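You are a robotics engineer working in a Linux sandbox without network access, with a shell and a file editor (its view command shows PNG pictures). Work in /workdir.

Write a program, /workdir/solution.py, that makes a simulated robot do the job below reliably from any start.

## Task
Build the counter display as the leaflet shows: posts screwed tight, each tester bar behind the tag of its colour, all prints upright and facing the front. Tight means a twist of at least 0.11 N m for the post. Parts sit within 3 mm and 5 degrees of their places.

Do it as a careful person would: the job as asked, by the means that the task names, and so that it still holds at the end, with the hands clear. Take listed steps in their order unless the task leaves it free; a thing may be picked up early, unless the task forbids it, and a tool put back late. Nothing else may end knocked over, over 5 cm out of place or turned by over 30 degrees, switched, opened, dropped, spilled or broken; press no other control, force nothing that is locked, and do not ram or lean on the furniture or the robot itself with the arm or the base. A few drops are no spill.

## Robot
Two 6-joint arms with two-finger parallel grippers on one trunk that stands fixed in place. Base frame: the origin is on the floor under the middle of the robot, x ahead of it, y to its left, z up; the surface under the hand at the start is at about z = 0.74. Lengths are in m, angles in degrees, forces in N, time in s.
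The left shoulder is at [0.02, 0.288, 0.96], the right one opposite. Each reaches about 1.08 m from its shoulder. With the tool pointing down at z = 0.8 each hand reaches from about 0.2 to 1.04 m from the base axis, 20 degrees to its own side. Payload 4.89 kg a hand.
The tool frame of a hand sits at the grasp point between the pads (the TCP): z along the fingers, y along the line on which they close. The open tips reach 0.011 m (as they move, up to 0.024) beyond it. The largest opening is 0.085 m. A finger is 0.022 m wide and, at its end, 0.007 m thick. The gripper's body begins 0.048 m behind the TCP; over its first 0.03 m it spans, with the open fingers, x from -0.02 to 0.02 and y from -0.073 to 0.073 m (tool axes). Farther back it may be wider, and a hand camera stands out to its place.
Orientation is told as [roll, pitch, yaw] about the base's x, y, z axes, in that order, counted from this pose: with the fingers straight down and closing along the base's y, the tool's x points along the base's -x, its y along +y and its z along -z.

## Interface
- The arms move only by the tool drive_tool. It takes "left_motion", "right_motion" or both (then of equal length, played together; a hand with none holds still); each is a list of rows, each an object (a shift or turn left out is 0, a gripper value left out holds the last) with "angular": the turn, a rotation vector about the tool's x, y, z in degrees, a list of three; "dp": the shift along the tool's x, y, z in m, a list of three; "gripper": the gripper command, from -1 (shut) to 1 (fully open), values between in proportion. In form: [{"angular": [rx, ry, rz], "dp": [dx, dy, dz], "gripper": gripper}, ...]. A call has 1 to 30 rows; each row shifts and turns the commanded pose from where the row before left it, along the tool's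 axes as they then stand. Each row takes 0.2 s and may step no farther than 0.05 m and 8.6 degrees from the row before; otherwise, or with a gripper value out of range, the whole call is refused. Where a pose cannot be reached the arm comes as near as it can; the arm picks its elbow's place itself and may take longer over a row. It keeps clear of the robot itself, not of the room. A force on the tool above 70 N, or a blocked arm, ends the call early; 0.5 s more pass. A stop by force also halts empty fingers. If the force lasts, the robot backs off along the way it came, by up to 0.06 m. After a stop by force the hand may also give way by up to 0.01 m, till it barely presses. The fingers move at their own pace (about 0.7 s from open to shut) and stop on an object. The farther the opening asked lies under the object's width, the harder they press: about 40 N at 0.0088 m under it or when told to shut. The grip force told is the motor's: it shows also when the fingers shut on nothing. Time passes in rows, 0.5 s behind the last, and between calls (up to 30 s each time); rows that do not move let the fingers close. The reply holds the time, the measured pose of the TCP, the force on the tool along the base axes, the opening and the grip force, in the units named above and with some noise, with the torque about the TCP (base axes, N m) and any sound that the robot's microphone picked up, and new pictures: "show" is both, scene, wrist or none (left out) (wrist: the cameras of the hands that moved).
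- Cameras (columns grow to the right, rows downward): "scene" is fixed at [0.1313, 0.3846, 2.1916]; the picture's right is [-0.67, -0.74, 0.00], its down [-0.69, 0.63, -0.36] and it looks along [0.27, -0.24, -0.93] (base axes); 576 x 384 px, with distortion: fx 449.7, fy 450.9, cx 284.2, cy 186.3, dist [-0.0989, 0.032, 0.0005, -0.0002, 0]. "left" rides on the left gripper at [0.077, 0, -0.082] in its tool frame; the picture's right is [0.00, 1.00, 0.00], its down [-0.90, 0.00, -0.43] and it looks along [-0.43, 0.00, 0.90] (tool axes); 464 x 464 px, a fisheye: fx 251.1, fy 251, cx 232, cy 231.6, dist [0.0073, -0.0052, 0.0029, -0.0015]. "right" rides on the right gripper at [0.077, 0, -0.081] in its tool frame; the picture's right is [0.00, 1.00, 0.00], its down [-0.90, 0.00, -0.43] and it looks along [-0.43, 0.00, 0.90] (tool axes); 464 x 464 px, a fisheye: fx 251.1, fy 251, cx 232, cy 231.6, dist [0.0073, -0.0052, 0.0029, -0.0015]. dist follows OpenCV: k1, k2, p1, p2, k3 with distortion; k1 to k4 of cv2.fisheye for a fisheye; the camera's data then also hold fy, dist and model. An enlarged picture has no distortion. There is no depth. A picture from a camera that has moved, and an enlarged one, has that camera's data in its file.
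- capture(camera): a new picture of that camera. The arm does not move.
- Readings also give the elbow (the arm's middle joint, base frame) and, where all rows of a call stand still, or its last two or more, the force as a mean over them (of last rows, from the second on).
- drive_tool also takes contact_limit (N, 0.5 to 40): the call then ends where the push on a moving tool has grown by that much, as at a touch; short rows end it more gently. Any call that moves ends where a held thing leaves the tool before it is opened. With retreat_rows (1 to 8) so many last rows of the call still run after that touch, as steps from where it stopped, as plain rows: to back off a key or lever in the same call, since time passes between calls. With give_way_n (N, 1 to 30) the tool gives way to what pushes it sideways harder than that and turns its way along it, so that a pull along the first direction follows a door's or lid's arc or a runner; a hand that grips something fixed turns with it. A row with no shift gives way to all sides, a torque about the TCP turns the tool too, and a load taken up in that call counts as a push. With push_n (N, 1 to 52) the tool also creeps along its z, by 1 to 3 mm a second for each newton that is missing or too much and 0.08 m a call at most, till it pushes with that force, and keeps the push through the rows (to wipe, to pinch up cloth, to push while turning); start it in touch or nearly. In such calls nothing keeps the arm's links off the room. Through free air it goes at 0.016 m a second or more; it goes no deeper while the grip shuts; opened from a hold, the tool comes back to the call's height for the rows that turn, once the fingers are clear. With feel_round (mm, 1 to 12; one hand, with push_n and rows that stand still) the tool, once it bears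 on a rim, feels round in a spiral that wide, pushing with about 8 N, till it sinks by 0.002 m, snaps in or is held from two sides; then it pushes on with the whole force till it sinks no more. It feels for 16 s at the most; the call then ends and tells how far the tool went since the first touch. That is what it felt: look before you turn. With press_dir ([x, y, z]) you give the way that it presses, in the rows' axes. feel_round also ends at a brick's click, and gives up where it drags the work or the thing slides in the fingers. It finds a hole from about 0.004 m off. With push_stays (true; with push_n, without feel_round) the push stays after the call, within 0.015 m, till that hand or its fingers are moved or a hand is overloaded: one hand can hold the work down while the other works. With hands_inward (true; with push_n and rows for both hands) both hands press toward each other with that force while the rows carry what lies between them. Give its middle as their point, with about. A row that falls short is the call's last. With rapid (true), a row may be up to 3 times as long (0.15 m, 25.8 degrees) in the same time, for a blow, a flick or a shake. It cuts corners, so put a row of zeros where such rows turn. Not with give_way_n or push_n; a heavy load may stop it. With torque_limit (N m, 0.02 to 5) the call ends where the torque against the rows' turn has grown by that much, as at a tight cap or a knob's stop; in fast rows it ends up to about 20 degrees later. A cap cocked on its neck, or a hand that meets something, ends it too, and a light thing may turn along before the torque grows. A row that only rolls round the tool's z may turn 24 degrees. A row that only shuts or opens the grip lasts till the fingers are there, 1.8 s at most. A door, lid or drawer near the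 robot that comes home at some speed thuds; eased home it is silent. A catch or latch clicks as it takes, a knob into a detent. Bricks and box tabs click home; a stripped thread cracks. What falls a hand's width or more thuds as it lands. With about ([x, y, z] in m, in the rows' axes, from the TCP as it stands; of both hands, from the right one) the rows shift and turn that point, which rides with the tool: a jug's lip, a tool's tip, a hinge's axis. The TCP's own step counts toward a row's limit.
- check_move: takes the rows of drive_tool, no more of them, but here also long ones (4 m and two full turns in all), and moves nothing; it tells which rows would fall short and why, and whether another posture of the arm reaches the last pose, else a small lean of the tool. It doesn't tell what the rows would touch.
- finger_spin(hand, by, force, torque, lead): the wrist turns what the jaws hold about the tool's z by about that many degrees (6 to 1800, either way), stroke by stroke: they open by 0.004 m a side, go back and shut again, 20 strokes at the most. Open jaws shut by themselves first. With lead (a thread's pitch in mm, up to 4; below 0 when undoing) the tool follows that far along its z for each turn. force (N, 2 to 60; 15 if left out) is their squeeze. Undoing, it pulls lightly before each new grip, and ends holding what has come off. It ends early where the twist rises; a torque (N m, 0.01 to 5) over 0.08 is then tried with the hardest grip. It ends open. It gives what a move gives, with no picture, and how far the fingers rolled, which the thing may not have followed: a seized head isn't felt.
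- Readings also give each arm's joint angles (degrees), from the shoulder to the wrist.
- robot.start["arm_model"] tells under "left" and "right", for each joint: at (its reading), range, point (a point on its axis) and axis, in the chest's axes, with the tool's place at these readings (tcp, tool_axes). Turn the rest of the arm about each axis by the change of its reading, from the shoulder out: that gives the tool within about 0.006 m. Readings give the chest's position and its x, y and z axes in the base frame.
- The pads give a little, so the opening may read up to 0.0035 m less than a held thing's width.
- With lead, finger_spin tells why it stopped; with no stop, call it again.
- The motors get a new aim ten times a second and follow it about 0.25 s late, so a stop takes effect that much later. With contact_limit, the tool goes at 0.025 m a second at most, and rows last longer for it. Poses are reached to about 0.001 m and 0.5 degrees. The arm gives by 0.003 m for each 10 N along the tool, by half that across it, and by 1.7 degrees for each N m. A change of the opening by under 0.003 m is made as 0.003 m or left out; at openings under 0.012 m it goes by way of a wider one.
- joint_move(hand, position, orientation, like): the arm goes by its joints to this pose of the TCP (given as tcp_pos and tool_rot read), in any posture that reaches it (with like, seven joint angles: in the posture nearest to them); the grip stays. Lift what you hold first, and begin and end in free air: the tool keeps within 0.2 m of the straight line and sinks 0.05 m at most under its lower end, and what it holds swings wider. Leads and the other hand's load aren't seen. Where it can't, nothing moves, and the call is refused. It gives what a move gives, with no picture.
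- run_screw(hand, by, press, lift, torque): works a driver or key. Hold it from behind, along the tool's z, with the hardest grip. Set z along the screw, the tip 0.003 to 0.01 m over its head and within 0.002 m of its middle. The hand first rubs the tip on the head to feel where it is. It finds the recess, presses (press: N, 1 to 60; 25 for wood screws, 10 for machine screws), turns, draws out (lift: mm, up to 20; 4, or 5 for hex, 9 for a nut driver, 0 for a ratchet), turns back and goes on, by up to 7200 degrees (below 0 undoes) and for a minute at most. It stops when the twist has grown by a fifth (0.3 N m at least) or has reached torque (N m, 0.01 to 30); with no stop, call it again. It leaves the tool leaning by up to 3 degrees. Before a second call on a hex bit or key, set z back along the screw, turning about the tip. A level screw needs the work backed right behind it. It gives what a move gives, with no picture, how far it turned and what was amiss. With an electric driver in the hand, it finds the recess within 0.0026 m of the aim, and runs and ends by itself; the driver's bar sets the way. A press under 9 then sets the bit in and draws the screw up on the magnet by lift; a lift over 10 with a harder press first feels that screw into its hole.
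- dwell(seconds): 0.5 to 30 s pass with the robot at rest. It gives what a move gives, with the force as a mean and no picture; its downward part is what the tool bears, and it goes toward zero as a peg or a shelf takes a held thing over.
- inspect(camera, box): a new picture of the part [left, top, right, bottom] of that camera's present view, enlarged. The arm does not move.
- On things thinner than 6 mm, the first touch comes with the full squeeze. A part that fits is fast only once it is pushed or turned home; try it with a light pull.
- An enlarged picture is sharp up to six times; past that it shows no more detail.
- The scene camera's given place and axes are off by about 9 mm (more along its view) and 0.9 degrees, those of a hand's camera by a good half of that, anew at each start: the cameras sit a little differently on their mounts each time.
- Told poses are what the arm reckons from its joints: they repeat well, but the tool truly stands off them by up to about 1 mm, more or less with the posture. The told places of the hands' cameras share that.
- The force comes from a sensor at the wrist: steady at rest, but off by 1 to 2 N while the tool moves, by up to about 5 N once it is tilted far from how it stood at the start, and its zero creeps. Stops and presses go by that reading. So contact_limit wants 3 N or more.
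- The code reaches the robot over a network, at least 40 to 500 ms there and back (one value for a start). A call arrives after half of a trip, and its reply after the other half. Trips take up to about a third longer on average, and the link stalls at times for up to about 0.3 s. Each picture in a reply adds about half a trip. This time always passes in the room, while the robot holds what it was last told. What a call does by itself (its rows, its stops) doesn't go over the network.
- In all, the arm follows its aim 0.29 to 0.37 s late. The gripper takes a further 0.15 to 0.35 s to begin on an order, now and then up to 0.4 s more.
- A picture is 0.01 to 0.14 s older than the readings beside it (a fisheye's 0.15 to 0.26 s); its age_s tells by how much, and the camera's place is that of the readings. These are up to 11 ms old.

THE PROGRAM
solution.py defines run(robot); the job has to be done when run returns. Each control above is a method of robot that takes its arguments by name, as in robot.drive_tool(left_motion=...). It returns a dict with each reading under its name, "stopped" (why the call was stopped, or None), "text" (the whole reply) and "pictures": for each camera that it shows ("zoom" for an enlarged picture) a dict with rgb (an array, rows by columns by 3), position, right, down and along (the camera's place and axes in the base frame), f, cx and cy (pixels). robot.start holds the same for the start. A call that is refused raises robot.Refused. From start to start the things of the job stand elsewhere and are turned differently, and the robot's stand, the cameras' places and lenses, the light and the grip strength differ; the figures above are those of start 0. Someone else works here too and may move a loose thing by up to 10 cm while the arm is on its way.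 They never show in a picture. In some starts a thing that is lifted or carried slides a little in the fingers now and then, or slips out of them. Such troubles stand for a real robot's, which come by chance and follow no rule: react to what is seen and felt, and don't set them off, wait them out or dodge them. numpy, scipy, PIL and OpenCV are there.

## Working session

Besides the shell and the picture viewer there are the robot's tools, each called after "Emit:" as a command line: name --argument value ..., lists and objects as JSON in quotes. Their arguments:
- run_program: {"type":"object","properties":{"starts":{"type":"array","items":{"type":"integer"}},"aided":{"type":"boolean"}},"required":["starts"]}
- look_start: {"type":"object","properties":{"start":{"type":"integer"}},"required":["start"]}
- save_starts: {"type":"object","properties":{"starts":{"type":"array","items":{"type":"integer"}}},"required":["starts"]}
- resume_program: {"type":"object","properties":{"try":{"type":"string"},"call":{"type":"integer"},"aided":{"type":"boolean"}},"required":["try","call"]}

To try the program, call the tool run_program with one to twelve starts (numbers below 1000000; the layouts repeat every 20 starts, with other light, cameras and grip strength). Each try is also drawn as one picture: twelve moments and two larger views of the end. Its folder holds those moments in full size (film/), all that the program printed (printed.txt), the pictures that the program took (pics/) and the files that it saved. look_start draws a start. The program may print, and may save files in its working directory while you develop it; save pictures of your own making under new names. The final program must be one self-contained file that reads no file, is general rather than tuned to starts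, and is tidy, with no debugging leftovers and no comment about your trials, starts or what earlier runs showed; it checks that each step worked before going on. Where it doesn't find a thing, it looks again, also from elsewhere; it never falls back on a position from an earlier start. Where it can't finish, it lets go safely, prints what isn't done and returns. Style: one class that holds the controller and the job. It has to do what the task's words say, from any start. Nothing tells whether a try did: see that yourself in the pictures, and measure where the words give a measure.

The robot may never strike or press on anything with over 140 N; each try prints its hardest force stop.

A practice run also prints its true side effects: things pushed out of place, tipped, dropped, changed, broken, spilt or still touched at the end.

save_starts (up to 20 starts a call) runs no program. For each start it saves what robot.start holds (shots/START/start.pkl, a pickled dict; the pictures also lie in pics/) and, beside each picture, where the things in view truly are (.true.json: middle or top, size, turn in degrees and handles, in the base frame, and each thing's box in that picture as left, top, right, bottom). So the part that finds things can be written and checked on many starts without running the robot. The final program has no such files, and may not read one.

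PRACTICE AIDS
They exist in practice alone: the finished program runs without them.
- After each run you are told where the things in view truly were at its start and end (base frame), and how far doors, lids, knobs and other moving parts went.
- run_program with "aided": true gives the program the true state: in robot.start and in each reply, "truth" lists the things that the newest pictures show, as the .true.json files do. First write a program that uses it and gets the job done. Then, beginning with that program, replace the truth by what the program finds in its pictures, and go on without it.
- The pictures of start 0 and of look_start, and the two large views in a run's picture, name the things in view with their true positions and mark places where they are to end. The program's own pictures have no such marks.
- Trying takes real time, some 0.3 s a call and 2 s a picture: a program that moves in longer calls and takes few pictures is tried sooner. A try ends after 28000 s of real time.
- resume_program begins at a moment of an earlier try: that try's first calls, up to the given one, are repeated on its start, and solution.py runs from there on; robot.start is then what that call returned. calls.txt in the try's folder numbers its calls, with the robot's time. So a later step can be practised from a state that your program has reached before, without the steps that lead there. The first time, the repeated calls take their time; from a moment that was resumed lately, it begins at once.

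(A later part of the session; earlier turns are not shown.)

```bash
cd /workdir; cat src/c_vision.py src/d_fit.py
```

```text
    # ------------------------------------------------------------------ seeing

    def view_of(self, hand, picture):
        """A picture with its camera, its colours and the distances to its edges by direction."""
        rgb = picture["rgb"].astype(np.float32)
        view = Record(hand=hand, tool=self.tool(hand), width=self.width(hand), rgb=cv2.GaussianBlur(rgb, (0, 0), 0.7),
                      told=from_axes(*(picture[key] for key in ("right", "down", "along", "position"))),
                      focal=np.array([picture["f"], picture.get("fy", picture["f"])]),
                      centre=np.array([picture["cx"], picture["cy"]]), limit=np.array(rgb.shape[1::-1]) - 1,
                      lens=[*picture["dist"][3::-1], 1] if picture.get("model") == "fisheye" else None)
        view.raw = picture  #DEV
        first = self.first_view.setdefault(hand, view)
        view.tool = view.told @ inverse(first.told) @ first.tool
        view.camera = self.camera(view, self.mount[hand])
        skew = inverse(self.tool(hand)) @ view.tool
        self.skew[hand], self.aim[hand] = self.skew[hand] @ skew, self.aim[hand] @ skew
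        across = (np.stack(np.meshgrid(*[np.arange(1.5, n, 4) for n in view.limit]), -1) - view.centre) / view.focal
        radius = np.linalg.norm(across, axis=2, keepdims=True)
        view.rays = unit(np.dstack([across, radius / np.tan(radius) if view.lens else np.ones_like(radius)]))

        tone = np.log(view.rgb + 25)
        slopes = np.stack([cv2.Sobel(tone, cv2.CV_32F, *order) / 8 for order in ((1, 0), (0, 1))])
        channel = (slopes ** 2).sum(0).argmax(2)
        dx, dy = np.take_along_axis(slopes, channel[None, ..., None], 3)[..., 0]
        view.faint = max(0.012, 2.2 * np.median(np.hypot(dx, dy)))
        edges = cv2.Canny(*(np.int16(d / view.faint * 100) for d in (dx, dy)), 100, 160, L2gradient=True) > 0
        direction = np.arctan2(dy, dx)
        view.edge_distance = np.stack([
            cv2.distanceTransform(np.uint8(~edges | (np.abs(np.sin(direction - k * np.pi / 8)) > 0.35)), cv2.DIST_L2, 3)
            for k in range(8)])

        red, green, blue = np.log(cv2.GaussianBlur(rgb, (0, 0), 1.2) + 4).transpose(2, 0, 1)
        hues = np.dstack([red - green, blue - green, green])
        if hand not in self.wood:
            below = hues[1::4, 1::4][(view.rays @ view.camera[:3, :3].T)[..., 2] < -0.6]
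            bright = below[below[:, 2] > np.median(below[:, 2])]
            warmth = bright[:, 0] - bright[:, 1]
            self.wood[hand] = np.median(bright[warmth > np.percentile(warmth, 65)], axis=0)
        view.hues, view.likeness = hues - self.wood[hand], {}
        return view

    def camera(self, view, mount):
        return view.tool @ mount @ inverse(view.tool) @ view.told

    def photograph(self, hand, points=None):
        """A picture from where the hand is, enlarged on these points if they are given."""
        if points is not None:
            first = self.first_view[hand]
            pixels = project(first, points, self.tool(hand) @ inverse(first.tool) @ self.camera(first, self.mount[hand]))[0]
            low, high = np.clip([pixels.min(0) - 12, pixels.max(0) + 12], 0, first.limit)
            side = max((high - low).max(), 90)
            if side < 260:
                corner = np.clip((low + high - side) / 2, 0, first.limit - side)
                box = [int(v) for v in (*corner, *(corner + side))]
                return self.view_of(hand, self.robot.inspect(camera=hand, box=box)["pictures"]["zoom"])
        return self.view_of(hand, self.robot.capture(camera=hand)["pictures"][hand])

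    def viewpoints(self, hand, points, distance, count, facing=None, views=()):
        """So many pictures of these points from different directions, the first from above or nearest to an axis."""
        self.park(OTHER[hand])
        target = (points.min(0) + points.max(0)) / 2
        leans = np.vstack([0 * Z] + [lean * DEG * ring(8) for lean in (15, 28, 40)])
        poses = (frame(turn=leans)[:, None] @ frame(turn=np.arange(12)[:, None] * 30 * DEG * Z) @ DOWN).reshape(-1, 4, 4)
        poses[:, :3, 3] = target - poses[:, :3, :3] @ (LENS + distance * unit(Z - 0.15 * X))
        poses = poses[(self.clearance(hand, poses, self.width(hand), self.surroundings(hand)) > 0.025)
                      & (np.abs(self.arm(hand, poses)[1]) < 115 * DEG)]

        def turns(pose):
            return Rotation.from_matrix(poses[:, :3, :3] @ pose[:3, :3].T).magnitude()

        views = list(views)
        while len(views) < count and len(poses):
            cost = (2 * np.linalg.norm(poses[:, :3, 3] - self.tool(hand)[:3, 3], axis=1)
                    + 0.4 * turns(self.tool(hand)) + (3 if views else 8) * (1 + poses[:, 2, 2]))
            if facing is not None:
                sight = poses[:, :3, :3] @ unit(Z - 0.15 * X)
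                cost -= (2 if views else 10) * np.where(facing[0], sight[:, 0], np.abs(sight @ facing))
            if views:
                cost += 9 * np.any([turns(view.tool) < 5 * DEG for view in views], axis=0)
                cost -= np.min([(0.2 + 0.3 * count) * np.minimum(turns(view.tool), 1.3)
                                + 4 * np.minimum(np.linalg.norm(poses[:, :3, 2] - view.tool[:3, 2], axis=1), 0.45)
                                for view in views], axis=0)
            self.travel(hand, *poses[cost.argsort()[:40:5]])
            views.append(self.photograph(hand, points))
        return views

    # ------------------------------------------------------------------ fitting shapes to pictures

    def likeness(self, view, colour):
        """How much each pixel looks like this colour, from 0 to 1."""
        if colour not in view.likeness:
            near, far, slack, dark, light = COLOURS[colour]
            offset, run = view.hues[..., :2] - near, np.subtract(far, near)
            share = np.clip(offset @ run / (run @ run), 0, 1)
            miss = ((offset - share[..., None] * run) ** 2).sum(2) / slack ** 2
            tone = view.hues[..., 2]
            view.likeness[colour] = np.exp(-0.5 * (miss + ((tone - np.clip(tone, dark, light)) / 0.2) ** 2))
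        return view.likeness[colour]

    def others(self, part, *ignored):
        """Boxes of the things whose places are known, but for this one, its members and those named."""
        return self.placed_boxes([t for t in self.things if not any(t is own for own in (part, *part.members, *ignored))])

    def sights(self, views, part):
        """The views, each with a coarse map of how far it sees before the gripper or a thing other than the part."""
        result = []
        for view in views:
            held, (poses, half) = self.held[view.hand], gripper_boxes(view.width)
            known = self.others(part, held) + ([self.load(held, view.tool @ held.hold)] if held and held is not part else [])
            eye, rays = view.camera[:3, 3], view.rays @ view.camera[:3, :3].T
            depth = np.float32(9 * (view.rays[..., 2] > np.cos(61 * DEG)))
            for pose, size in zip(*joined(known + [(view.tool @ poses[:-1], half[:-1])])):
                away, reach = np.linalg.norm(pose[:3, 3] - eye), np.linalg.norm(size)
                near = rays @ (pose[:3, 3] - eye) > (np.sqrt(away ** 2 - reach ** 2) if away > reach else -1)
                depth[near] = np.minimum(depth[near], ray_box(eye, rays[near], pose, size))
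            result.append((view, cv2.erode(depth, np.ones((2, 2)), anchor=(0, 0))))
        return result

    def sample(self, sight, points):
        """Pixels of points, their rows and columns, their distances, and which are in free view."""
        view, depth = sight
        pixels, distance = project(view, points)
        column, row = np.moveaxis(np.clip(pixels + 0.5, 0, view.limit).astype(int), -1, 0)
        inside = ((pixels > 3) & (pixels < view.limit - 3)).all(-1)
        return pixels, (row, column), distance, inside & (depth[row // 4, column // 4] > distance - 0.003)

    def unhidden(self, shape, pose, eye):
        """Which of a shape's edge samples the shape's other pieces don't hide."""
        points = outline(shape, pose, eye)[0]
        free = np.ones(len(points), bool)
        for index, (box, half) in enumerate(zip(*shape.boxes)):
            hidden = ray_box(points, unit(eye - points), pose @ box, half - 0.3 * MM) < np.inf
            free &= ~hidden | (shape.owner == index)
        return free

    def colour_fit(self, part, poses, sights, chosen=slice(None)):
        """For each pose, how well the part's faces show their colours."""
        shape, match, seen = part.shape, 0, 0
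        spots = carry(poses, shape.spot[chosen])
        facing = shape.facing[chosen] @ np.swapaxes(poses[:, :3, :3], 1, 2)
        for sight in sights:
            view = sight[0]
            _, at, distance, free = self.sample(sight, spots)
            weight = free * np.maximum(((view.camera[:3, 3] - spots) * facing).sum(-1) / distance, 0)
            for colour in set(shape.colour[chosen]):
                image = self.likeness(view, part.colour if colour == "own" else colour)
                match = match + (weight * (shape.colour[chosen] == colour) * image[at]).sum(1)
            seen = seen + weight.sum(1)
        return match / (seen + 0.01 * len(spots[0]))

    def rate(self, part, poses, sights, blur, count=None, like=None, coloured=True):
        """For each pose, from 0 to 1, how well the pictures show the part there, give or take the blur.

        Where all poses are like a given one, hidden edges don't count, and those of a rare direction count more.
        """
        shape, edge, seen, halo, rims = part.shape, 0, 0, 0, 1e-6
        for sight in sights:
            view, eye = sight[0], sight[0].camera[:3, 3]
            points, along, out, shows, rim = outline(shape, poses, eye, count)
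            pixels, at, distance, free = self.sample(sight, points)
            if like is not None:
                free &= self.unhidden(shape, like, eye)[:count]
            run = project(view, points + MM * along)[0] - pixels
            direction = np.round(np.arctan2(run[..., 0], -run[..., 1]) * 8 / np.pi).astype(int) % 8
            scale = view.focal[0] / distance
            weight = (shows & free) * np.minimum(np.linalg.norm(run, axis=-1) / (MM * scale), 1)
            weight *= np.where(rim, 1, 0.5)
            if like is not None:
                crowd = np.bincount(direction[0], weight[0], 8) @ np.cos((np.arange(8)[:, None] - direction[0]) * np.pi / 8) ** 8
                rarity = 1 / (crowd + 0.1 * weight[0].sum() + 1)
                weight = weight * rarity * weight[0].sum() / (weight[0] @ rarity + 1e-9)
            miss = view.edge_distance[(direction, *at)] / np.maximum(blur * scale, 1.2)
            edge, seen = edge + (weight * np.exp(-0.5 * miss ** 2)).sum(1), seen + weight.sum(1)
            beside = self.sample(sight, points + (0.003 + blur) * out)[1]
            weight = weight * (rim & (shape.owner[:count] >= 0))
            halo = halo + (weight * (1 - self.likeness(view, part.colour or shape.colour[0])[beside])).sum(1)
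            rims = rims + weight.sum(1)
        edge = edge / (seen + 0.025 * len(sights) * min(points.shape[1], 400))
        if not coloured:
            return 0.75 * edge
        colour = self.colour_fit(part, poses, sights, slice(count))
        self.terms = edge, colour, halo / rims, seen / points.shape[1] / len(sights)  #DEV
        return edge * (0.3 + 0.7 * np.sqrt(colour)) * (0.7 + 0.3 * halo / rims)

    def varied(self, pose, pivot, changes):
        """The pose, shifted and turned by rows of six numbers along and about the pivot's axes."""
        return pivot @ frame(changes[..., :3], changes[..., 3:]) @ inverse(pivot) @ pose

    def climb(self, part, pose, sights, pivot, spread, rounds=5):
        """The best pose round the given one, by random samples that draw ever closer together."""
        best, spread = np.zeros((1, 6)), np.array(spread, float)
        blur = max(spread[:3].max(), spread[3:].max() * part.shape.size / 3) / 2
        for _ in range(rounds):
            tried = best[self.random.integers(len(best), size=250)] + self.random.normal(size=(250, 6)) * spread
            tried = np.vstack([best, tried])
            scores = self.rate(part, self.varied(pose, pivot, tried), sights, min(blur, 0.005), 140,
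                               self.varied(pose, pivot, best[0]))
            best = tried[np.argsort(-scores)[:8]]
            spread, blur = spread * 0.55, blur * 0.6
        return self.varied(pose, pivot, best[0])

    def edge_matches(self, shape, pose, sight, reach):
        """Points of the shape, the picture's edges within so many pixels of them, and the edges' normals."""
        view, eye = sight[0], sight[0].camera[:3, 3]
        points, along, _, shows, _ = outline(shape, pose, eye)
        pixels, _, distance, free = self.sample(sight, points)
        run = project(view, points + MM * along)[0] - pixels
        keep = (shows & free & self.unhidden(shape, pose, eye)
                & (np.linalg.norm(run, axis=1) > 0.3 * MM * view.focal[0] / distance))
        points, pixels, run = points[keep], pixels[keep], unit(run[keep])
        normal = run[:, ::-1] * (1, -1)
        if not keep.any():
            return np.zeros((0, 3)), pixels, normal
        steps = np.arange(-reach - 1, reach + 1.1, 0.5)
        profile = np.mean([cv2.remap(view.rgb, np.float32((pixels + k * run)[:, None] + steps[:, None] * normal[:, None]),
                                     None, cv2.INTER_CUBIC) for k in (-1.5, 0, 1.5)], axis=0)
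        slope = np.linalg.norm(profile[:, 2:] - profile[:, :-2], axis=2)
        before, here, after = slope[:, :-2], slope[:, 1:-1], slope[:, 2:]
        peaks = (here >= before) & (here > after) & (here > view.faint * (profile.mean((1, 2))[:, None] + 25))
        best = np.arange(len(points)), (np.sqrt(here) * peaks * np.exp(-(steps[2:-2] / reach) ** 2)).argmax(1)
        offset = steps[2:-2][best[1]] + 0.25 * (before - after)[best] / np.minimum(before - 2 * here + after, -1e-6)[best]
        found = peaks[best]
        return carry(inverse(pose), points[found]), (pixels + offset[:, None] * normal)[found], normal[found]

    def solve(self, misses, start):
        """Robust least squares of misses in pixels, each unknown being expected at 0 give or take 1."""
        x = np.array(start, float)
        for _ in range(4):
            miss = misses(x)
            slopes = np.stack([(misses(x + step) - miss) / 0.01 for step in 0.01 * np.eye(len(x))], 1)
            weighted = slopes.T / (1 + (miss / 0.6) ** 2)
            x -= np.linalg.solve(weighted @ slopes + np.eye(len(x)), weighted @ miss + x)
        return x

    def polish(self, part, pose, sights, pivot, spread, reaches=(3, 2, 2)):
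        """The pose, expected within the spread of the given one, that puts the edges on the pictures' own."""
        x = np.zeros(6)
        for reach in reaches:
            matches = [self.edge_matches(part.shape, self.varied(pose, pivot, x * spread), s, reach) for s in sights]

            def misses(x):
                moved = self.varied(pose, pivot, x * spread)
                return np.concatenate([((project(view, carry(moved, points))[0] - pixels) * normals).sum(1)
                                       for (view, _), (points, pixels, normals) in zip(sights, matches)])
            x = self.solve(misses, x)
        return self.varied(pose, pivot, x * spread)

    def score(self, part, pose, sights, coloured=True):
        return self.rate(part, pose[None], sights, 0.5 * MM, None, pose, coloured)[0]

    def middle(self, part, pose=None):
        return carry(part.pose if pose is None else pose, part.shape.middle[None])[0]

    def refine(self, part, pose, sights, pivot, near, far, sinks=()):
        """The pose and its score: the farther from the given one, the better it has to fit. Sinking costs least."""
        starts = [pose] + [self.climb(part, pose, sights, pivot, far * np.repeat([1, turn], 3)) for turn in (0, 1)]
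        starts += [self.climb(part, frame(-sink * Z) @ pose, sights, pivot, near / 2, 3) for sink in sinks]
        fits = [self.polish(part, start, sights, pivot, near) for start in starts]

        def worth(fit):
            shift = (self.middle(part, fit) - self.middle(part, pose)) / MM
            sunk = max(-shift[2], 0) * bool(sinks)
            aside = np.linalg.norm(shift + sunk * Z)
            return (self.score(part, fit, sights, False) - 0.04 * aside ** 2 / (4 + aside) - 0.002 * sunk
                    - 0.007 * min(sunk, 3) - 0.75 * np.linalg.norm(difference(pose, fit)[1]))

        best = max(fits, key=worth)
        return best, self.score(part, best, sights)

    def settle(self, part, pose, sights, shift, turn, lift=1.0, lean=0.2):
        """Refines the pose of a part at rest, known to so many millimetres and degrees; gives its score too."""
        pivot = frame(carry(pose, part.shape.middle[None] * (1, 1, 0))[0])
        far = np.array([shift * MM, shift * MM, lift * MM, lean * DEG, lean * DEG, turn * DEG])
        return self.refine(part, pose, sights, pivot, np.minimum(far, np.repeat([0.002, 1.5 * DEG], 3)), far)

    def guesses(self, part, sights, area, rest):
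        """Poses on a grid over the area, turned every way, where the pictures show the part's colour."""
        shape = part.shape
        pitch = 0.003 if shape.size < 0.1 else 0.005
        grid = np.stack(np.meshgrid(np.arange(*area[:2], pitch), np.arange(*area[2:], pitch), [0]), -1).reshape(-1, 3)
        rest = frame(-self.middle(part, rest) * (1, 1, 0)) @ rest
        spots = carry(rest, shape.spot)
        radius = np.linalg.norm(spots[:, :2], axis=1)
        core = spots[radius < radius.min() + 0.012][:10]
        alike, seen = 0, 0.5
        for sight in sights:
            _, at, distance, free = self.sample(sight, grid[:, None] + core)
            image = np.max([self.likeness(sight[0], part.colour or colour) for colour in set(shape.colour)], axis=0)
            span = int(shape.size * sight[0].focal[0] / np.median(distance)) + 1
            image = cv2.dilate(image, np.ones((5, 5))) * (1 - 0.7 * cv2.blur(image, (span, span)))
            alike, seen = alike + (image[at] * free).sum(1), seen + free.sum(1)
        places = grid[np.argsort(-alike / seen)[:min(3000, (alike / seen > 0.2).sum() + 1)]]
        turns = 1 if radius.max() < 0.012 else int(shape.size * 180) + 12
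        return (frame(places)[:, None] @ frame(turn=np.arange(turns)[:, None] / turns * 2 * np.pi * Z) @ rest).reshape(-1, 4, 4)

    def shortlist(self, part, poses, sights, lift, lean, allowed=lambda poses: poses):
        """Out of many rough poses, the three different ones that fit best when improved by so much lift and lean."""
        poses = best_of(poses, 6000, lambda some: self.rate(part, some, sights, 0.004, 30))
        poses = allowed(best_of(poses, 3000, lambda some: self.rate(part, some, sights, 0.003, 90)))
        spread, found = [0.003, 0.003, lift * MM, lean * DEG, lean * DEG, 0.008 / part.shape.size], []
        while len(poses) and len(found) < 10:
            pose = self.climb(part, poses[0], sights, frame(self.middle(part, poses[0])), spread, 3)
            found.append((pose, self.rate(part, pose[None], sights, 1.5 * MM, like=pose)[0]))
            poses = poses[self.apart(part, poses, poses[0]) > 0.012]
        return [pose for pose, _ in sorted(found, key=lambda entry: -entry[1])[:3]]

    def flips(self, part, pose):
        """The pose, and the part in the same spot but half round each of its axes."""
        return self.varied(pose, pose @ frame(part.shape.middle), np.pi * np.array([[0, 0, 0, *axis] for axis in (0 * Z, Z, Y, X)]))

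    def legibility(self, part, pose, sight):
        """Above 0 if a picture shows the part's print where this pose has it, below 0 if it shows something else."""
        view, total = sight[0], 0
        for x, least, *patches in PRINTS[part.kind]:
            tones, share = [], min(3 * np.sign(x) * pose[:3, 0] @ unit(view.camera[:3, 3] - self.middle(part, pose)) - 0.9, 1)
            for ranges in patches:
                points = np.vstack([np.mgrid[x:x + 1, y0:y1:9j, z0:z1:6j].reshape(3, -1).T for y0, y1, z0, z1 in ranges])
                _, at, _, free = self.sample(sight, carry(pose, points * MM))
                tones.append(np.log(view.rgb[at][free] + 10))
                share *= free.mean()
            if share > 0.2:
                ink, ground = (np.linalg.norm(tone - np.median(tones[1], axis=0), axis=1) for tone in tones)
                total += 2 * share * ((ink[:, None] > np.maximum(ground, 0.33)).mean() - least)
        return total

    def read_print(self, part, views):
        """Adds what the pictures tell to the odds of each flip; tells whether the part is noted the right way round."""
        if part.kind not in PRINTS:
            return True
        flips, sights = self.flips(part, part.pose), self.sights(views, part)
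        part.odds += [sum(self.legibility(part, pose, sight) for sight in sights) for pose in flips]
        best = part.odds.argmax()
        self.log("  print", part.name, part.odds.round(2))  #DEV
        part.pose, part.odds = flips[best], part.odds[np.arange(4) ^ best] - part.odds[best]
        return best == 0

    def miss(self, part):
        """Notes that the part wasn't to be had where it was thought to be."""
        part.doubts += [] if part.lost else [self.middle(part)]
        part.lost = True

    def doubt(self, part, pose):
        """What a fit loses for lying where the part was sought in vain."""
        return 0.06 * sum(np.linalg.norm(self.middle(part, pose) - spot) < 0.012 for spot in part.doubts)

    def search(self, part, views, area, astray):
        """The best pose and its score for a part in an area (x and y range), in its stand or astray."""
        known, sights, rests = self.others(part), self.sights(views, part), self.rests(part, astray)

        def vacant(poses, slack=0.006):
            if not known or part.kind == "base":
                return poses
            return poses[box_gaps(poses[:, None] @ part.shape.boxes[0], part.shape.boxes[1], *joined(known)).min(1) > -slack]

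        poses = best_of(np.concatenate([self.guesses(part, sights, area, rest) for rest in rests]),
                        60000 if part.shape.size < 0.1 else 25000, lambda some: self.colour_fit(part, some, sights, slice(14)))
        lift, lean, result = 3 if astray or part.kind == "base" else 1, 2.5 * (part.kind in ("header", "shelf")), (None, 0)
        for pose in self.shortlist(part, poses, sights, lift, lean, vacant):
            for flipped in self.flips(part, pose)[:3]:
                if any(flipped[2, :3] @ rest[2, :3] > 0.9 for rest in rests):
                    fit, score = self.settle(part, flipped, sights, 1.5, 1, lift / 2, max(lean, 0.1))
                    score -= self.doubt(part, fit)
                    sunk = part.kind != "base" and carry(fit, part.shape.corners)[:, 2].min() < self.table - 0.007
                    if score > result[1] and len(vacant(fit[None], 0.003)) and not sunk:
                        result = fit, score
        return result

    def apart(self, part, poses, pose):
        """The farthest that a corner of the part moves between each of the poses and the one."""
        corners = part.shape.corners * ((0, 0, 1) if part.kind == "post" else 1)
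        return np.linalg.norm(carry(poses, corners) - carry(pose, corners), axis=-1).max(-1)

    def calibrate(self, hand, count):
        """Finds how the hand's camera really sits on its mount, from several views of the base."""
        base = self.base
        views = self.viewpoints(hand, carry(base.pose, base.shape.corners), 0.35, count)
        self.keep("calibrate", views)  #DEV
        sights, matches = self.sights(views, base), []
        for sight in sights:
            pose, score = self.settle(base, base.pose, [sight], 7, 1, lift=6, lean=0.5)
            if score > 0.35:
                matches.append((sight[0], *self.edge_matches(base.shape, pose, sight, 2)))
        if len(matches) < 3:
            return False

        def unknowns(x):
            return (self.varied(self.mount[hand], frame(LENS), x[:6] * np.repeat([0.005, 0.6 * DEG], 3)),
                    self.varied(base.pose, frame(base.pose[:3, 3]), x[6:] * [0.02, 0.02, 0.005, 0, 0, 3 * DEG]))

        def misses(x):
            mount, pose = unknowns(x)
            return np.concatenate([((project(view, carry(pose, points), self.camera(view, mount))[0] - pixels) * normals).sum(1)
                                   for view, points, pixels, normals in matches])
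        x = np.zeros(12)
        for _ in range(4):
            x = self.solve(misses, x)
        self.log("  calibrated", hand, x.round(2), np.median(np.abs(misses(x))).round(3), unknowns(x)[1][:3, 3].round(4))  #DEV
        if np.median(np.abs(misses(x))) > 0.3:
            return False
        self.mount[hand], base.pose = unknowns(x)
        self.table = base.pose[2, 3]
        return True
```

```bash
cd /workdir; cat src/e_find.py src/e_trace.py
```

```text
    # ------------------------------------------------------------------ finding things

    def rests(self, part, astray):
        """The part's poses at rest: upright in its stand or, astray, any way up on the table or a board."""
        poses = frame(turn=np.array([0 * Z] + LYING[part.kind] * astray) * DEG)
        level = self.table + (0 if part.kind == "base" else 0.004 if astray else 0.009)
        poses[:, 2, 3] = level - carry(poses, part.shape.corners)[..., 2].min(1)
        return poses

    def corners_of(self, area, height=0.02):
        return np.array(list(itertools.product(area[:2], area[2:], [self.table + height])))

    def look_over(self, area, count, height=0.02):
        """Pictures of a stretch (x and y range) at a height over the table, taken by the nearer free hand."""
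        points = self.corners_of(area, height)
        nearer = "left" if points[:, 1].mean() > 0 else "right"
        hand = OTHER[nearer] if self.held[nearer] else nearer
        self.grip(hand, 0.085)
        views = self.viewpoints(hand, points, 0.2 + 0.4 * np.ptp(points, axis=0).max(), count)
        self.keep("over", views, area=area)  #DEV
        return views

    def seen_as(self, part):
        """What is fitted to the pictures for a part: the base counts as one with the frame built on it."""
        self.built.pose = self.base.pose
        return self.built if part is self.base else part

    def pick_out(self, part, views, area):
        """Finds the part in pictures of an area: by its fellows, in any stand or astray. Tells whether it is there."""
        model, best, examined = self.seen_as(part), (None, FOUND), []
        searches = [(area, False)] * (part.kind != "header") + [(area, True)]
        fellows = np.array([p.pose for p in self.things if p.kind == part.kind and not (p.lost or p.placed)])
        if len(fellows) > 1:
            spots = fellows[:, :2, 3]
            searches.insert(0, (np.ravel([spots.min(0) - 0.07, spots.max(0) + 0.07], "F"), False))

        def likely(pose, astray):
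            """What a pose gains for standing upright, and more so in one row with the fellows."""
            steps = inverse(fellows) @ pose if len(fellows) else np.zeros((0, 4, 4))
            in_row = (np.abs(steps[:, 0, 0]) > np.cos(5 * DEG)) & (np.abs(steps[:, 1:3, 3]).max(1) < 0.007)
            return 0 if astray else 0.3 if in_row.sum() > 1 else 0.06

        for where, astray in searches if views else ():
            pose, score = self.search(model, views, where, astray)
            self.log("  search %s %.2f" % (part.name, score), self.brief(part, pose))  #DEV
            if score < MAYBE or any(np.linalg.norm(self.middle(model, pose) - spot) < 0.004 for spot in examined):
                continue
            examined.append(self.middle(model, pose))
            if astray or score + likely(pose, astray) < SURE:
                where = square(self.middle(model, pose), 0.01 + model.shape.size / 3)
                pose, score = self.search(model, self.look_over(where, 2) or views, where, astray)
                self.log("  closer %s %.2f" % (part.name, score), self.brief(part, pose))  #DEV
            if score > MAYBE and score + likely(pose, astray) > best[1]:
                best = pose, score + likely(pose, astray)
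            if best[1] > SURE:
                break
        if best[0] is not None:
            self.put(part, best[0] @ frame(turn=np.pi * Z * (part.kind in ("tag", "bar") and best[0][0, 0] < 0)))
            part.lost, part.odds = False, np.array([0, -0.2, -0.3, -0.3])
        return not part.lost

    def put(self, part, pose):
        """Notes a part's pose; what has been placed on it goes along."""
        for other in self.things:
            if other.placed and other.carrier is part:
                self.put(other, pose @ inverse(part.pose) @ other.pose)
        part.pose = pose

    def find_base(self):
        """Finds the base, and by it how both cameras sit and where the room ends."""
        base, area = self.base, np.array([0.3, 1.0, -0.4, 0.5])
        self.unseen = [boxes_of([(0, 2, -2, 2, 0, self.table + 0.22)], 1)]
        views = list(self.first_view.values())
        for shift in (0, 0.1, -0.1, 0.2, None):
            pose, score = max((self.search(base, [view], area, False) for view in views),
                              key=lambda fit: fit[1], default=(None, 0))
            self.log("  base %.2f" % score, self.brief(base, pose))  #DEV
            if score > SURE:
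                break
            if shift is None:
                raise RuntimeError("the base is nowhere to be seen")
            views = self.look_over(np.array([0.4, 0.9, shift - 0.2, shift + 0.3]), 1)
        base.pose, base.lost, origin = pose, False, frame(pose[:3, 3])
        self.wall = origin[1, 3] + KEEP_OUT[0][2] * MM
        keep_out, unseen = boxes_of(KEEP_OUT), boxes_of([(-400, 400, -600, 600, 0, 110), (-400, 400, -600, -300, 0, 220)])
        self.room[1:] = [(origin @ keep_out[0], keep_out[1])]
        self.unseen = [(origin @ unseen[0], unseen[1])]
        for hand in SIDE:
            for attempt in range(4):
                if self.calibrate(hand, 4 + attempt):
                    break
                self.locate(base)
            else:
                raise RuntimeError(f"the {hand} camera doesn't show the base clearly")

    def sweep(self, parts, first):
        """Looks for these parts zone by zone: at first each only where it is likely, else everywhere."""
        for zone, kinds in ZONES:
            missing = [p for p in parts if p.lost and (p.kind in kinds or not first)]
            if missing:
                area = np.multiply(zone, MM) + np.repeat(self.base.pose[:2, 3], 2)
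                views = self.look_over(area, 3 if first else 4)
                for part in sorted(missing, key=lambda p: -p.shape.size):
                    self.pick_out(part, views, area)

    def survey(self):
        """Finds all the parts."""
        for first in (True, False):
            self.sweep(self.things[1:], first)
        racked = [(p.pose, *boxes_of([RACKS[p.kind]])) for p in self.things if p.kind in RACKS and not p.lost]
        self.unseen, self.racks = [], [(pose @ box, half) for pose, box, half in racked if pose[2, 2] > 0.9]

    def locate(self, part):
        """Finds a part again that isn't where it was, first nearby and then all over the table."""
        part.lost, unseen = True, self.unseen
        shape, middle = self.seen_as(part).shape, self.middle(self.base if part.pose is None else part)
        top = self.table + np.ptp(shape.corners[:, 2]) + 0.01
        self.unseen = unseen + [boxes_of([(*square(middle, 0.1 + shape.size / 2), 0, top)], 1)]
        try:
            if part.before and self.trace(part):
                return
            for reach in (0.12, 0.2):
                if self.pick_out(part, self.look_over(square(middle, reach + shape.size / 6), 3), square(middle, reach)):
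                    return
            if self.DROP: raise RuntimeError("nowhere")  #DEV
            if part is not self.base:
                self.sweep([part], False)
        finally:
            self.unseen = unseen
        if part.lost:
            raise RuntimeError(f"the {part.name} is nowhere to be seen")

    def close_views(self, hand, points):
        """A wide picture and one enlarged on those of the points that lie nearest to the tool's axis."""
        tool = self.tool(hand)
        local = np.clip(carry(inverse(tool), points), (-0.06, -0.045, 0), (0.055, 0.045, 1))
        return [self.photograph(hand), self.photograph(hand, carry(tool, local))]

    def follow(self, part, views):
        """Updates the pose of a part at rest from close pictures; tells whether they show it."""
        model, loose = self.seen_as(part), (part.askew or part.kind in ("header", "shelf")) and not part.placed
        pose, score = self.settle(model, part.pose, self.sights(views, model), 3, 1.5, 1.3, 1 if loose else 0.2)
        found = score > (MAYBE if loose and part.askew else SEEN)
        self.log("  follow %s %.2f" % (part.name, score), self.change(part, part.pose, pose), self.error(part, pose))  #DEV
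        if found:
            self.put(part, pose)
        return found

    def follow_hold(self, part, views):
        """Updates how the part sits between the pads; tells whether the pictures show it there."""
        tool = views[-1].tool
        near = np.array([1.5 * MM, 0.8 * MM, 1.5 * MM, 0.4 * DEG, 1.5 * DEG, 0.4 * DEG])
        sinks = [sink * MM for sink in (3, 6, 9, 13, 17, 21, 25) if sink * MM < 0.2 * part.shape.size]
        pose, score = self.refine(part, tool @ part.hold, self.sights(views, part), tool @ frame(0.015 * Z),
                                  near, near * (2, 1, 2, 1, 4, 1), sinks)
        self.log("  hold %s %.2f" % (part.name, score), self.change(part, part.pose, pose), self.error(part, pose))  #DEV
        if score > MAYBE:
            part.pose, part.hold = pose, inverse(tool) @ pose
        return score > MAYBE

    # ------------------------------------------------------------------ tracing a part that has fallen

    def watch(self, part):
        """Takes overviews of the part's way to its place, to compare with if it should fall."""
        ends = np.array([self.middle(part), self.middle(part, self.place(part))])[:, :2]
        area = np.ravel([ends.min(0) - 0.13, ends.max(0) + 0.13], "F")
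        part.before = Record(pose=part.pose, area=area, views=self.look_over(area, 3))

    def look_again(self, before):
        """Takes the same overviews anew."""
        views = []
        for view in before.views:
            self.park(OTHER[view.hand])
            self.grip(view.hand, 0.085)
            self.travel(view.hand, view.tool)
            views.append(self.photograph(view.hand, self.corners_of(before.area)))
        return views

    def novelty(self, old, new):
        """How much each pixel of a picture differs from an older one, from 0 to 1."""
        rays = new.rays @ new.camera[:3, :3].T
        floor = new.camera[:3, 3] + rays * (new.camera[2, 3] - self.table) / np.maximum(-rays[..., 2:], 0.3)
        warp = cv2.resize(np.float32(project(old, floor)[0]), new.hues.shape[1::-1])
        then, around = cv2.remap(old.hues, warp, None, cv2.INTER_LINEAR), np.ones((3, 3))
        then += np.median(new.hues - then, axis=(0, 1))
        excess = (new.hues - np.clip(new.hues, cv2.erode(then, around), cv2.dilate(then, around))) / (0.05, 0.05, 0.22)
        return 1 - np.exp(-(excess ** 2).sum(2))

    def unmoved(self, part, views):
        """Whether the overviews are as before where the part stood then."""
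        changes = []
        for old, sight in zip(part.before.views, self.sights(views, part)):
            _, at, _, free = self.sample(sight, carry(part.before.pose, part.shape.spot))
            changes.extend(self.novelty(old, sight[0])[at][free])
        self.log("  unmoved", len(changes), np.mean(changes).round(2))  #DEV
        return len(changes) > 50 and np.mean(changes) < 0.2 and not self.doubt(part, part.before.pose)

    def new_space(self, part, views):
        """Cells over the table, and how surely each holds something new; NaN where too few pictures show it."""
        x0, x1, y0, y1 = part.before.area + (-0.15, 0.15, -0.15, 0.15)
        cells = np.moveaxis(np.mgrid[x0:x1:CELL, y0:y1:CELL, self.table + CELL / 2:self.table + 0.33:CELL], 0, -1)
        least, seen = np.ones(cells.shape[:3]), 0
        for old, sight in zip(part.before.views, self.sights(views, part)):
            _, at, _, free = self.sample(sight, cells)
            vacated = np.zeros(old.rgb.shape[:2], np.uint8)
            for corners in carry(part.before.pose, part.shape.corners).reshape(-1, 8, 3):
                cv2.fillConvexPoly(vacated, cv2.convexHull(np.int32(project(sight[0], corners)[0].round())), 1)
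            free &= cv2.dilate(vacated, np.ones((7, 7)))[at] == 0
            novelty = np.where(free, self.novelty(old, sight[0])[at], np.nan)
            least, seen = np.fmin(least, novelty), seen + np.isfinite(novelty)
        return cells, np.where((seen > 1) | (least < 0.3), least, np.nan)

    def filling(self, part, origin, space, lump):
        """Poses, turned any way, in which the part fills a lump of the new space."""
        shape, pick = part.shape, self.random.integers
        space = np.pad(ndimage.maximum_filter(np.nan_to_num(space, nan=0.5), 2), 1)
        probes = np.concatenate([shape.spot[:20], shape.point[:20]])

        def fill(poses, step=1):
            index = np.clip((carry(poses, probes[::step]) - origin) / CELL + 2, 0, np.array(space.shape) - 1)
            return space[tuple(np.moveaxis(index.astype(int), -1, 0))].mean(1)

        yaws = frame(turn=np.arange(90)[:, None] * 4 * DEG * Z)
        level = (yaws[:, None] @ frame(turn=np.array([0 * Z, 90 * X, -90 * X, 90 * Y, -90 * Y, 180 * Y]) * DEG)).reshape(-1, 4, 4)
        result = []
        for turns in (level, frame(turn=Rotation.random(20000, random_state=self.random).as_rotvec())):
            poses = turns[pick(len(turns), size=600000)]
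            poses[:, :3, 3] = 0
            anchors = carry(poses, shape.spot[pick(len(shape.spot), size=(len(poses), 1))])[:, 0]
            poses[:, :3, 3] = lump[pick(len(lump), size=len(poses))] - anchors
            poses = best_of(best_of(poses, 40000, lambda some: fill(some, 4)), 6000, fill)
            for spread in (0.005, 0.003):
                steps = self.random.normal(size=(2, 12, len(poses), 3)) * spread
                middle = frame(shape.middle)
                tried = poses @ middle @ frame(steps[0], steps[1] * 2 / shape.size * (turns is not level)) @ inverse(middle)
                poses = tried[np.argmax([fill(some) for some in tried], axis=0), np.arange(len(poses))]
                result.append(poses)
        return np.concatenate(result), fill

    def upset(self, part, pose):
        """From 0 to 1, how far a pose is turned from the part's last known one."""
        kept = (pose[:3, :3] * part.pose[:3, :3]).sum(0)
        return (1 - kept[2]) / 2 if part.kind == "post" else (3 - kept.sum()) / 4

    def fit_lump(self, part, views, origin, space, lump):
        """The part's best pose in a lump of the new space, and its score."""
        sights, (poses, fill) = self.sights(views, part), self.filling(part, origin, space, lump)
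        lean, fits = min(0.008 / part.shape.size / DEG, 6), []
        for pose in self.shortlist(part, poses, sights, 3, lean):
            for flipped in self.flips(part, pose):
                fit, score = self.settle(part, flipped, sights, 1.5, lean / 2, 1.5, lean / 2)
                fits.append((fit, score * (0.5 + 0.5 * fill(fit[None])[0]) - self.doubt(part, fit)))
        return max(fits, key=lambda fit: fit[1] - (0.12 if part.kind == "shelf" else 0.05) * self.upset(part, fit[0]))

    def lumps(self, part, cells, space):
        """The likeliest lumps of new space, as their cells: large, resting on something and near the fall."""
        solid = space > 0.6
        labels = ndimage.label(ndimage.maximum_filter(solid, 4))[0] * solid
        least = 20 + 0.05 * np.prod(2 * part.shape.boxes[1] / CELL, axis=1).sum()
        lumps = [cells[labels == label] for label in np.flatnonzero(np.bincount(labels[solid]) > least)]
        lumps = [lump for lump in lumps if box_gaps(frame(lump[::3]), 0 * Z, *self.obstacles(part)).min() < 0.025]
        lumps.sort(key=lambda lump: np.linalg.norm((lump.mean(0) - self.middle(part))[:2]) / 0.12 - np.log(len(lump)))
        return lumps[:3]

    def trace(self, part):
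        """Finds the part, however it lies, where the overviews have changed. Tells whether it is there."""
        overviews, unseen, best = self.look_again(part.before), self.unseen, (None, MAYBE, [])
        self.keep("before", part.before.views, part=part.name, pose=part.before.pose, area=part.before.area)  #DEV
        self.keep("again", overviews, part=part.name)  #DEV
        if self.unmoved(part, overviews):
            part.pose, part.lost = part.before.pose, False
            return True
        cells, space = self.new_space(part, overviews)
        lumps = self.lumps(part, cells, space)
        self.unseen = [boxes_of([np.ravel([lump.min(0), lump.max(0)], "F")], 1) for lump in lumps]
        for lump in lumps:
            middle = (lump.min(0) + lump.max(0)) / 2
            views = self.look_over(square(middle, 0.02 + part.shape.size / 2), 4, middle[2] - self.table)
            pose, score = self.fit_lump(part, views or overviews, cells[0, 0, 0], space, lump)
            self.log("  trace %s %.2f" % (part.name, score), len(lump), self.brief(part, pose), self.error(part, pose))  #DEV
            best = max(best, (pose, score, views), key=lambda fit: fit[1])
            if best[1] > SEEN:
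                break
        self.unseen = unseen
        if best[0] is not None:
            part.odds = np.array([-0.3 * self.upset(part, pose) for pose in self.flips(part, best[0])])
            part.pose, part.lost, part.askew = best[0], False, True
            self.read_print(part, best[2])
        return not part.lost
```

```bash
cd /workdir; cat src/f_grasp.py
```

```text
    # ------------------------------------------------------------------ choosing grasps

    def place(self, part):
        """Where the part goes when it is put in; a post stands on its thread until it is screwed down."""
        return part.carrier.pose @ frame(THREAD * Z * (part.kind == "post")) @ part.seat

    def hover(self, part):
        """Where the part is held to line it up: over its place, or before it if it would hide the posts."""
        return self.place(part) @ frame(np.array([-45 * (part.kind == "header"), 0, FITS[part.kind][0] + 18]) * MM)

    def alternatives(self, part, picking):
        """Turns of the part that make no difference to a grasp, or that the closing jaws make up for."""
        if part.kind == "post":
            return frame(turn=np.arange(0, 360, 30)[:, None] * DEG * Z), np.zeros(12)
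        leans = np.array([0, 4, -4, 8, -8] if picking and part.kind == "shelf" else [0])
        middle = frame(part.shape.middle)
        return middle @ frame(turn=leans[:, None] * DEG * Y) @ inverse(middle), np.abs(leans) * 0.2

    def released(self, grasp):
        return max(grasp.width + 0.005, 0.0125)

    def options(self, hand, part, grasps, picking, shift=0 * Z):
        """For each grasp, its cost where the part is picked up or put in, and the part's best turn for it."""
        pose = frame(shift) @ part.pose if picking else self.place(part)
        turns, extra = self.alternatives(part, picking)
        floor = carry(pose, part.shape.corners)[:, 2].min()
        obstacles = joined([self.obstacles(part), boxes_of([(0, 2, -2, 2, 0, floor)], 1)])
        tools = pose @ turns[:, None] @ np.array([grasp.tool for grasp in grasps])
        widths = np.array([grasp.width + 0.008 if picking else self.released(grasp) for grasp in grasps])
        costs = np.full(tools.shape[:2], np.inf)
        for width in set(widths):
            some = tools[:, widths == width].reshape(-1, 4, 4)
            path = [some, some @ frame(-0.03 * Z), some @ frame(-STANDOFF * Z), frame(0.04 * Z) @ some]
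            gaps = np.min([self.clearance(hand, poses, width, obstacles) for poses in path], axis=0)
            _, roll, housings = self.arm(hand, some)
            cost = (4 * (1 + some[:, 2, 2]) + 120 * np.maximum(0.003 - gaps, 0) + np.maximum(np.abs(roll) - 1.4, 0)
                    + 6 * np.maximum(np.linalg.norm(housings[:, 2] - HUB[hand], axis=1) - 0.74, 0)
                    + 10 * np.maximum(-SIDE[hand] * some[:, 1, 3] - 0.22, 0))
            costs[:, widths == width] = np.where(gaps > 0.3 * MM, cost, np.inf).reshape(len(turns), -1)
        costs += extra[:, None]
        return costs.min(0), turns[costs.argmin(0)]

    def plan_pick(self, part):
        """The hand, the grasp and the part's turn with which it is best taken to its place, or else to a freer spot."""
        grasps, obstacles = self.grasps[part.kind], self.obstacles(part)
        picks = {hand: self.options(hand, part, grasps, True) for hand in SIDE}
        puts = {hand: self.options(hand, part, grasps, False) for hand in SIDE}
        choices = [(grasp.cost + picks[hand][0][i] + min(puts[hand][0][i], 9) + 0.3 * part.tried.count((hand, i)), hand, i)
                   for hand in SIDE for i, grasp in enumerate(grasps) if picks[hand][0][i] < np.inf]
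        for aside, (cost, hand, i) in itertools.product((False, True), sorted(choices)[:60]):
            grasp, turn = grasps[i], picks[hand][1][i]
            tool = part.pose @ turn @ grasp.tool
            if aside:
                onward = frame(0.05 * Z) @ part.pose @ turn
            elif puts[hand][0][i] < np.inf:
                onward = self.hover(part) @ puts[hand][1][i]
            else:
                onward = self.plan_handover(hand, part, grasp, puts[OTHER[hand]][0])[0]
            if (onward is not None
                    and self.route(hand, self.tool(hand), tool @ frame(-STANDOFF * Z), grasp.width + 0.02, self.obstacles())
                    and self.route(hand, frame(0.03 * Z) @ tool, onward @ grasp.tool, grasp.width, obstacles,
                                   self.load(part, inverse(grasp.tool)))):
                self.log("  plan", part.name, hand, "cost %.1f" % cost, "ASIDE" * aside, "width", grasp.width, "along", grasp.tool[:3, 2].round(2), (grasp.tool[:3, 3] / MM).round())  #DEV
                part.tried.append((hand, i))
                return hand, grasp, turn
        self.drag(part)
        raise RuntimeError(f"no hand could take the {part.name} where it lay")

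    def plan_drag(self, part):
        """A hand, the pose in which its shut jaws bear on the part, and a shift that makes the part fit to be taken."""
        obstacles, (boxes, half) = self.obstacles(part), self.load(part, part.pose)
        bulk = np.prod(half, axis=1).argmax()
        run = boxes[bulk, :3, half[bulk].argmax()] * half[bulk].max()
        leans = frame(turn=np.vstack([0 * Z, 15 * DEG * ring(8), 30 * DEG * ring(8)]))
        turns = (leans[:, None] @ frame(turn=np.arange(24)[:, None] * 15 * DEG * Z) @ DOWN).reshape(-1, 4, 4)
        tips = (fingertip(0) + 0.01 * (1 - turns[:, 2:3, 2] ** 2)) * turns[:, :3, 2]
        lengths = np.roll([0.015, 0.025, 0.045, 0.07, 0.12], -part.drags)
        for graze, share, length, way in itertools.product((MM, 9 * MM), (0, 0.7, -0.7), lengths, ring(16)):
            steps = frame(np.linspace(0, length, 7)[:, None] * way + 0.004 * Z)
            gaps = box_gaps(steps[:, None] @ boxes, half, *obstacles).min(1)
            if gaps.min() < min(gaps[0], 0) - graze:
                continue
            above = boxes[bulk, :3, 3] + share * run + Z
            tools = frame(above - Z * min(ray_box(above, -Z, *box) for box in zip(boxes, half)) - tips) @ turns
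            path = [step @ tools for step in steps[::2]] + [tools @ frame(-STANDOFF * Z)]
            for hand in sorted(SIDE, key=lambda hand: -SIDE[hand] * above[1]):
                free = np.min([self.clearance(hand, poses, 0, obstacles) for poses in path], axis=0)
                if free.max() > MM and all(self.options(hand, part, self.grasps[part.kind], True, far * way)[0].min() < 8
                                           for far in (length, 0.75 * length)):
                    return hand, tools[np.argmax(np.minimum(free, 0.005) - 0.01 * turns[:, 2, 2] - (free < MM))], length * way
        raise RuntimeError(f"no hand can get at the {part.name}")

    def drag(self, part):
        """Draws a part that the jaws can't get round into the open, under their tips."""
        hand, tool, shift = self.plan_drag(part)
        self.log("  DRAG", part.name, hand, (shift / MM).round(), tool[:3, 2].round(2))  #DEV
        self.park(OTHER[hand])
        self.grip(hand, 0)
        self.travel(hand, tool @ frame(-STANDOFF * Z))
        self.drive(hand, tool @ frame(-0.015 * Z), tool @ frame(0.012 * Z), step=0.003, contact_limit=5)
        self.drive(hand, frame(shift) @ self.aim[hand], step=0.003, push_n=6)
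        self.back_off(hand)
        part.pose, part.lost, part.drags = frame(shift) @ part.pose, True, part.drags + 1

    def plan_handover(self, giver, part, grasp, puts):
        """The part's pose in the air and the other hand's grasp, given that hand's costs at the place."""
        taker, grasps = OTHER[giver], self.grasps[part.kind]
        poses, half = gripper_boxes(grasp.width + 0.008)
        giving = joined([(tool @ poses, half) for tool in (grasp.tool, grasp.tool @ frame(-0.03 * Z))])
        spots = frame([(x, -0.03, self.table + z) for x in (0.45, 0.55) for z in (0.3, 0.38)])
        turns = frame(turn=Rotation.random(700, random_state=1).as_rotvec()) @ frame(-part.shape.middle)
        airs = (spots[:, None] @ turns).reshape(-1, 4, 4)
        costs, obstacles = puts + [other.cost for other in grasps], self.obstacles(part)
        for i in np.argsort(costs)[:np.isfinite(costs).sum()]:
            other = grasps[i]
            poses, half = gripper_boxes(other.width + 0.016)
            backed = other.tool @ frame(-np.array([0, 0.03, STANDOFF])[:, None] * Z)
            if other.tool[:3, 2] @ grasp.tool[:3, 2] > 0.4 or box_gaps(backed[:, None] @ poses, half, *giving).min() < 0.002:
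                continue
            tools = {giver: airs @ grasp.tool, taker: airs @ other.tool}
            worth = 0
            for hand, tool in tools.items():
                good, roll, housings = self.arm(hand, tool)
                good &= self.arm(hand, tool @ frame(-STANDOFF * Z))[0]
                aside = (SIDE[hand] * (housings[..., 1] + 0.03)).min(1)
                worth = worth + np.where(good & (aside > 0.03), 5 * aside - tool[:, 2, 2] - 0.3 * np.abs(roll), -np.inf)
            best = np.argsort(-worth)[:min(40, np.isfinite(worth).sum())]
            gaps = np.minimum(self.clearance(giver, tools[giver][best], grasp.width, obstacles, self.load(part, inverse(grasp.tool))),
                              self.clearance(taker, tools[taker][best], 0.085, obstacles))
            if (gaps > 0.025).any():
                return airs[best[gaps > 0.025][0]], other
        return None, None

    # ------------------------------------------------------------------ taking and giving

    def stand_off(self, hand, part, grasp, tool):
        """Opens the jaws as far as there is room round the grasp and brings the hand in line with it."""
        obstacles = joined([self.obstacles(part)] + self.other_arm(hand))
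        widths = np.minimum(grasp.width + np.array([0.02, 0.014, 0.008]), 0.085)
        gaps = [min(self.clearance(hand, tool[None], width, obstacles)[0], 0.004) for width in widths]
        self.grip(hand, widths[np.argmax(np.array(gaps) > max(gaps) - MM)])
        self.travel(hand, tool @ frame(-STANDOFF * Z))

    def back_off(self, hand, distance=STANDOFF):
        self.drive(hand, self.aim[hand] @ frame(-distance * Z), step=0.015)

    def advance(self, hand, part, tool):
        """Brings the open jaws round the part, or backs off and raises if they meet something."""
        for way in ([tool @ frame(-0.04 * Z), tool], [tool]):
            self.drive(hand, *way, step=0.005, contact_limit=6)
            if self.offset(hand, tool) < 0.003:
                return
            self.log("  !advance", self.state["stopped"], *[(v / MM).round(1) for v in difference(self.tool(hand), tool)], self.state[hand + "_force"])  #DEV
        self.drive(hand, tool @ frame(-STANDOFF * Z), step=0.015)
        raise RuntimeError(f"the {hand} hand met something on its way to the {part.name}")

    def shut_on(self, hand, part, grasp, pose):
        """Shuts the jaws on the part at this pose, or backs off and raises if they don't hold it."""
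        opening = self.width(hand)
        self.grip(hand, 0)
        self.log("  shut", hand, self.width(hand), self.state[hand + "_finger_force"], self.state[hand + "_force"])  #DEV
        if abs(self.width(hand) - grasp.width) > 0.0035 or self.state[hand + "_finger_force"] < 5:
            self.grip(hand, opening)
            self.back_off(hand)
            raise RuntimeError(f"the jaws didn't close on the {part.name}")
        self.held[hand], part.grasp, part.hold = part, grasp, inverse(self.tool(hand)) @ pose

    def let_go(self, hand, width):
        self.held[hand] = None
        self.grip(hand, width)
        self.back_off(hand)

    def approach(self, part, plan):
        """Brings open jaws round a part at rest, after a last look at it; gives the hand, grasp and turn."""
        for _ in range(5):
            if part.lost:
                self.locate(part)
            hand, grasp, turn = plan(part)
            self.park(OTHER[hand])
            self.stand_off(hand, part, grasp, part.pose @ turn @ grasp.tool)
            expected, views = part.pose, self.close_views(hand, carry(part.pose, part.shape.corners))
            self.keep("approach", views, part=part.name)  #DEV
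            if not self.follow(part, views):
                self.miss(part)
            elif self.apart(part, part.pose, expected) < 0.008:
                self.advance(hand, part, part.pose @ turn @ grasp.tool)
                return hand, grasp, turn
        raise RuntimeError(f"the {part.name} isn't seen clearly from near by")

    def pick(self, part):
        """Takes the part and lifts it out of its stand; gives the hand that holds it."""
        if part.lost:
            self.locate(part)
        if not part.before:
            self.watch(part)
        try:
            hand, grasp, turn = self.approach(part, self.plan_pick)
            self.shut_on(hand, part, grasp, part.pose @ turn)
        except RuntimeError:
            self.miss(part)
            raise
        self.move_clear(hand, 0.03, unit(np.vstack([Z, Z + ring(8), Z + 3 * ring(8)])) if part.askew else Z[None], 0)
        return hand

    def hand_over(self, giver, part):
        """Passes the part to the other hand, in a grasp with which that can put it in."""
        taker = OTHER[giver]
        self.park(taker)
        self.follow_hold(part, self.close_views(giver, carry(part.pose, part.shape.corners)))
        given = Record(tool=inverse(part.hold), width=part.grasp.width)
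        pose, grasp = self.plan_handover(giver, part, given, self.options(taker, part, self.grasps[part.kind], False)[0])
        if pose is None:
            self.set_down(giver)
            raise RuntimeError(f"the {part.name} can't be passed to the {taker} hand")
        self.travel(giver, pose @ given.tool)
        self.follow_hold(part, self.close_views(giver, carry(part.pose, part.shape.corners)))
        self.stand_off(taker, part, grasp, part.pose @ grasp.tool)
        self.keep("handover", self.close_views(taker, carry(part.pose, part.shape.corners)), part=part.name)  #DEV
        self.advance(taker, part, part.pose @ grasp.tool)
        self.shut_on(taker, part, grasp, part.pose)
        self.let_go(giver, min(given.width + 0.008, 0.085))
        self.park(giver)

    def set_down(self, hand):
        """Lays what the hand holds on a free spot of the table and lets go."""
        part, base = self.held[hand], self.base.pose[:3, 3]
        spots = [base + (x, y, 0) for x in np.arange(-0.08, 0.3, 0.04) for y in np.arange(-0.4, 0.5, 0.04)]
        tools = []
        for rest, yaw in itertools.product(self.rests(part, True), np.arange(4) * np.pi / 2):
            pose = frame(turn=yaw * Z) @ frame(-self.middle(part, rest) * (1, 1, 0)) @ rest
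            tools.extend(frame(np.array(spots) * (1, 1, 0) + 0.03 * Z) @ pose @ inverse(part.hold))
        tools = np.array(tools)
        gaps = self.clearance(hand, tools, self.width(hand) + 0.02, self.surroundings(hand), self.load(part, part.hold))
        cost = np.linalg.norm(tools[:, :3, 3] - self.tool(hand)[:3, 3], axis=1) + tools[:, 2, 2] - 50 * gaps
        self.travel(hand, *tools[cost.argsort()[:40:5]])
        self.drive(hand, frame(-0.04 * Z) @ self.aim[hand], step=0.003, contact_limit=5)
        self.let_go(hand, min(self.width(hand) + 0.012, 0.085))
        part.askew = True
```

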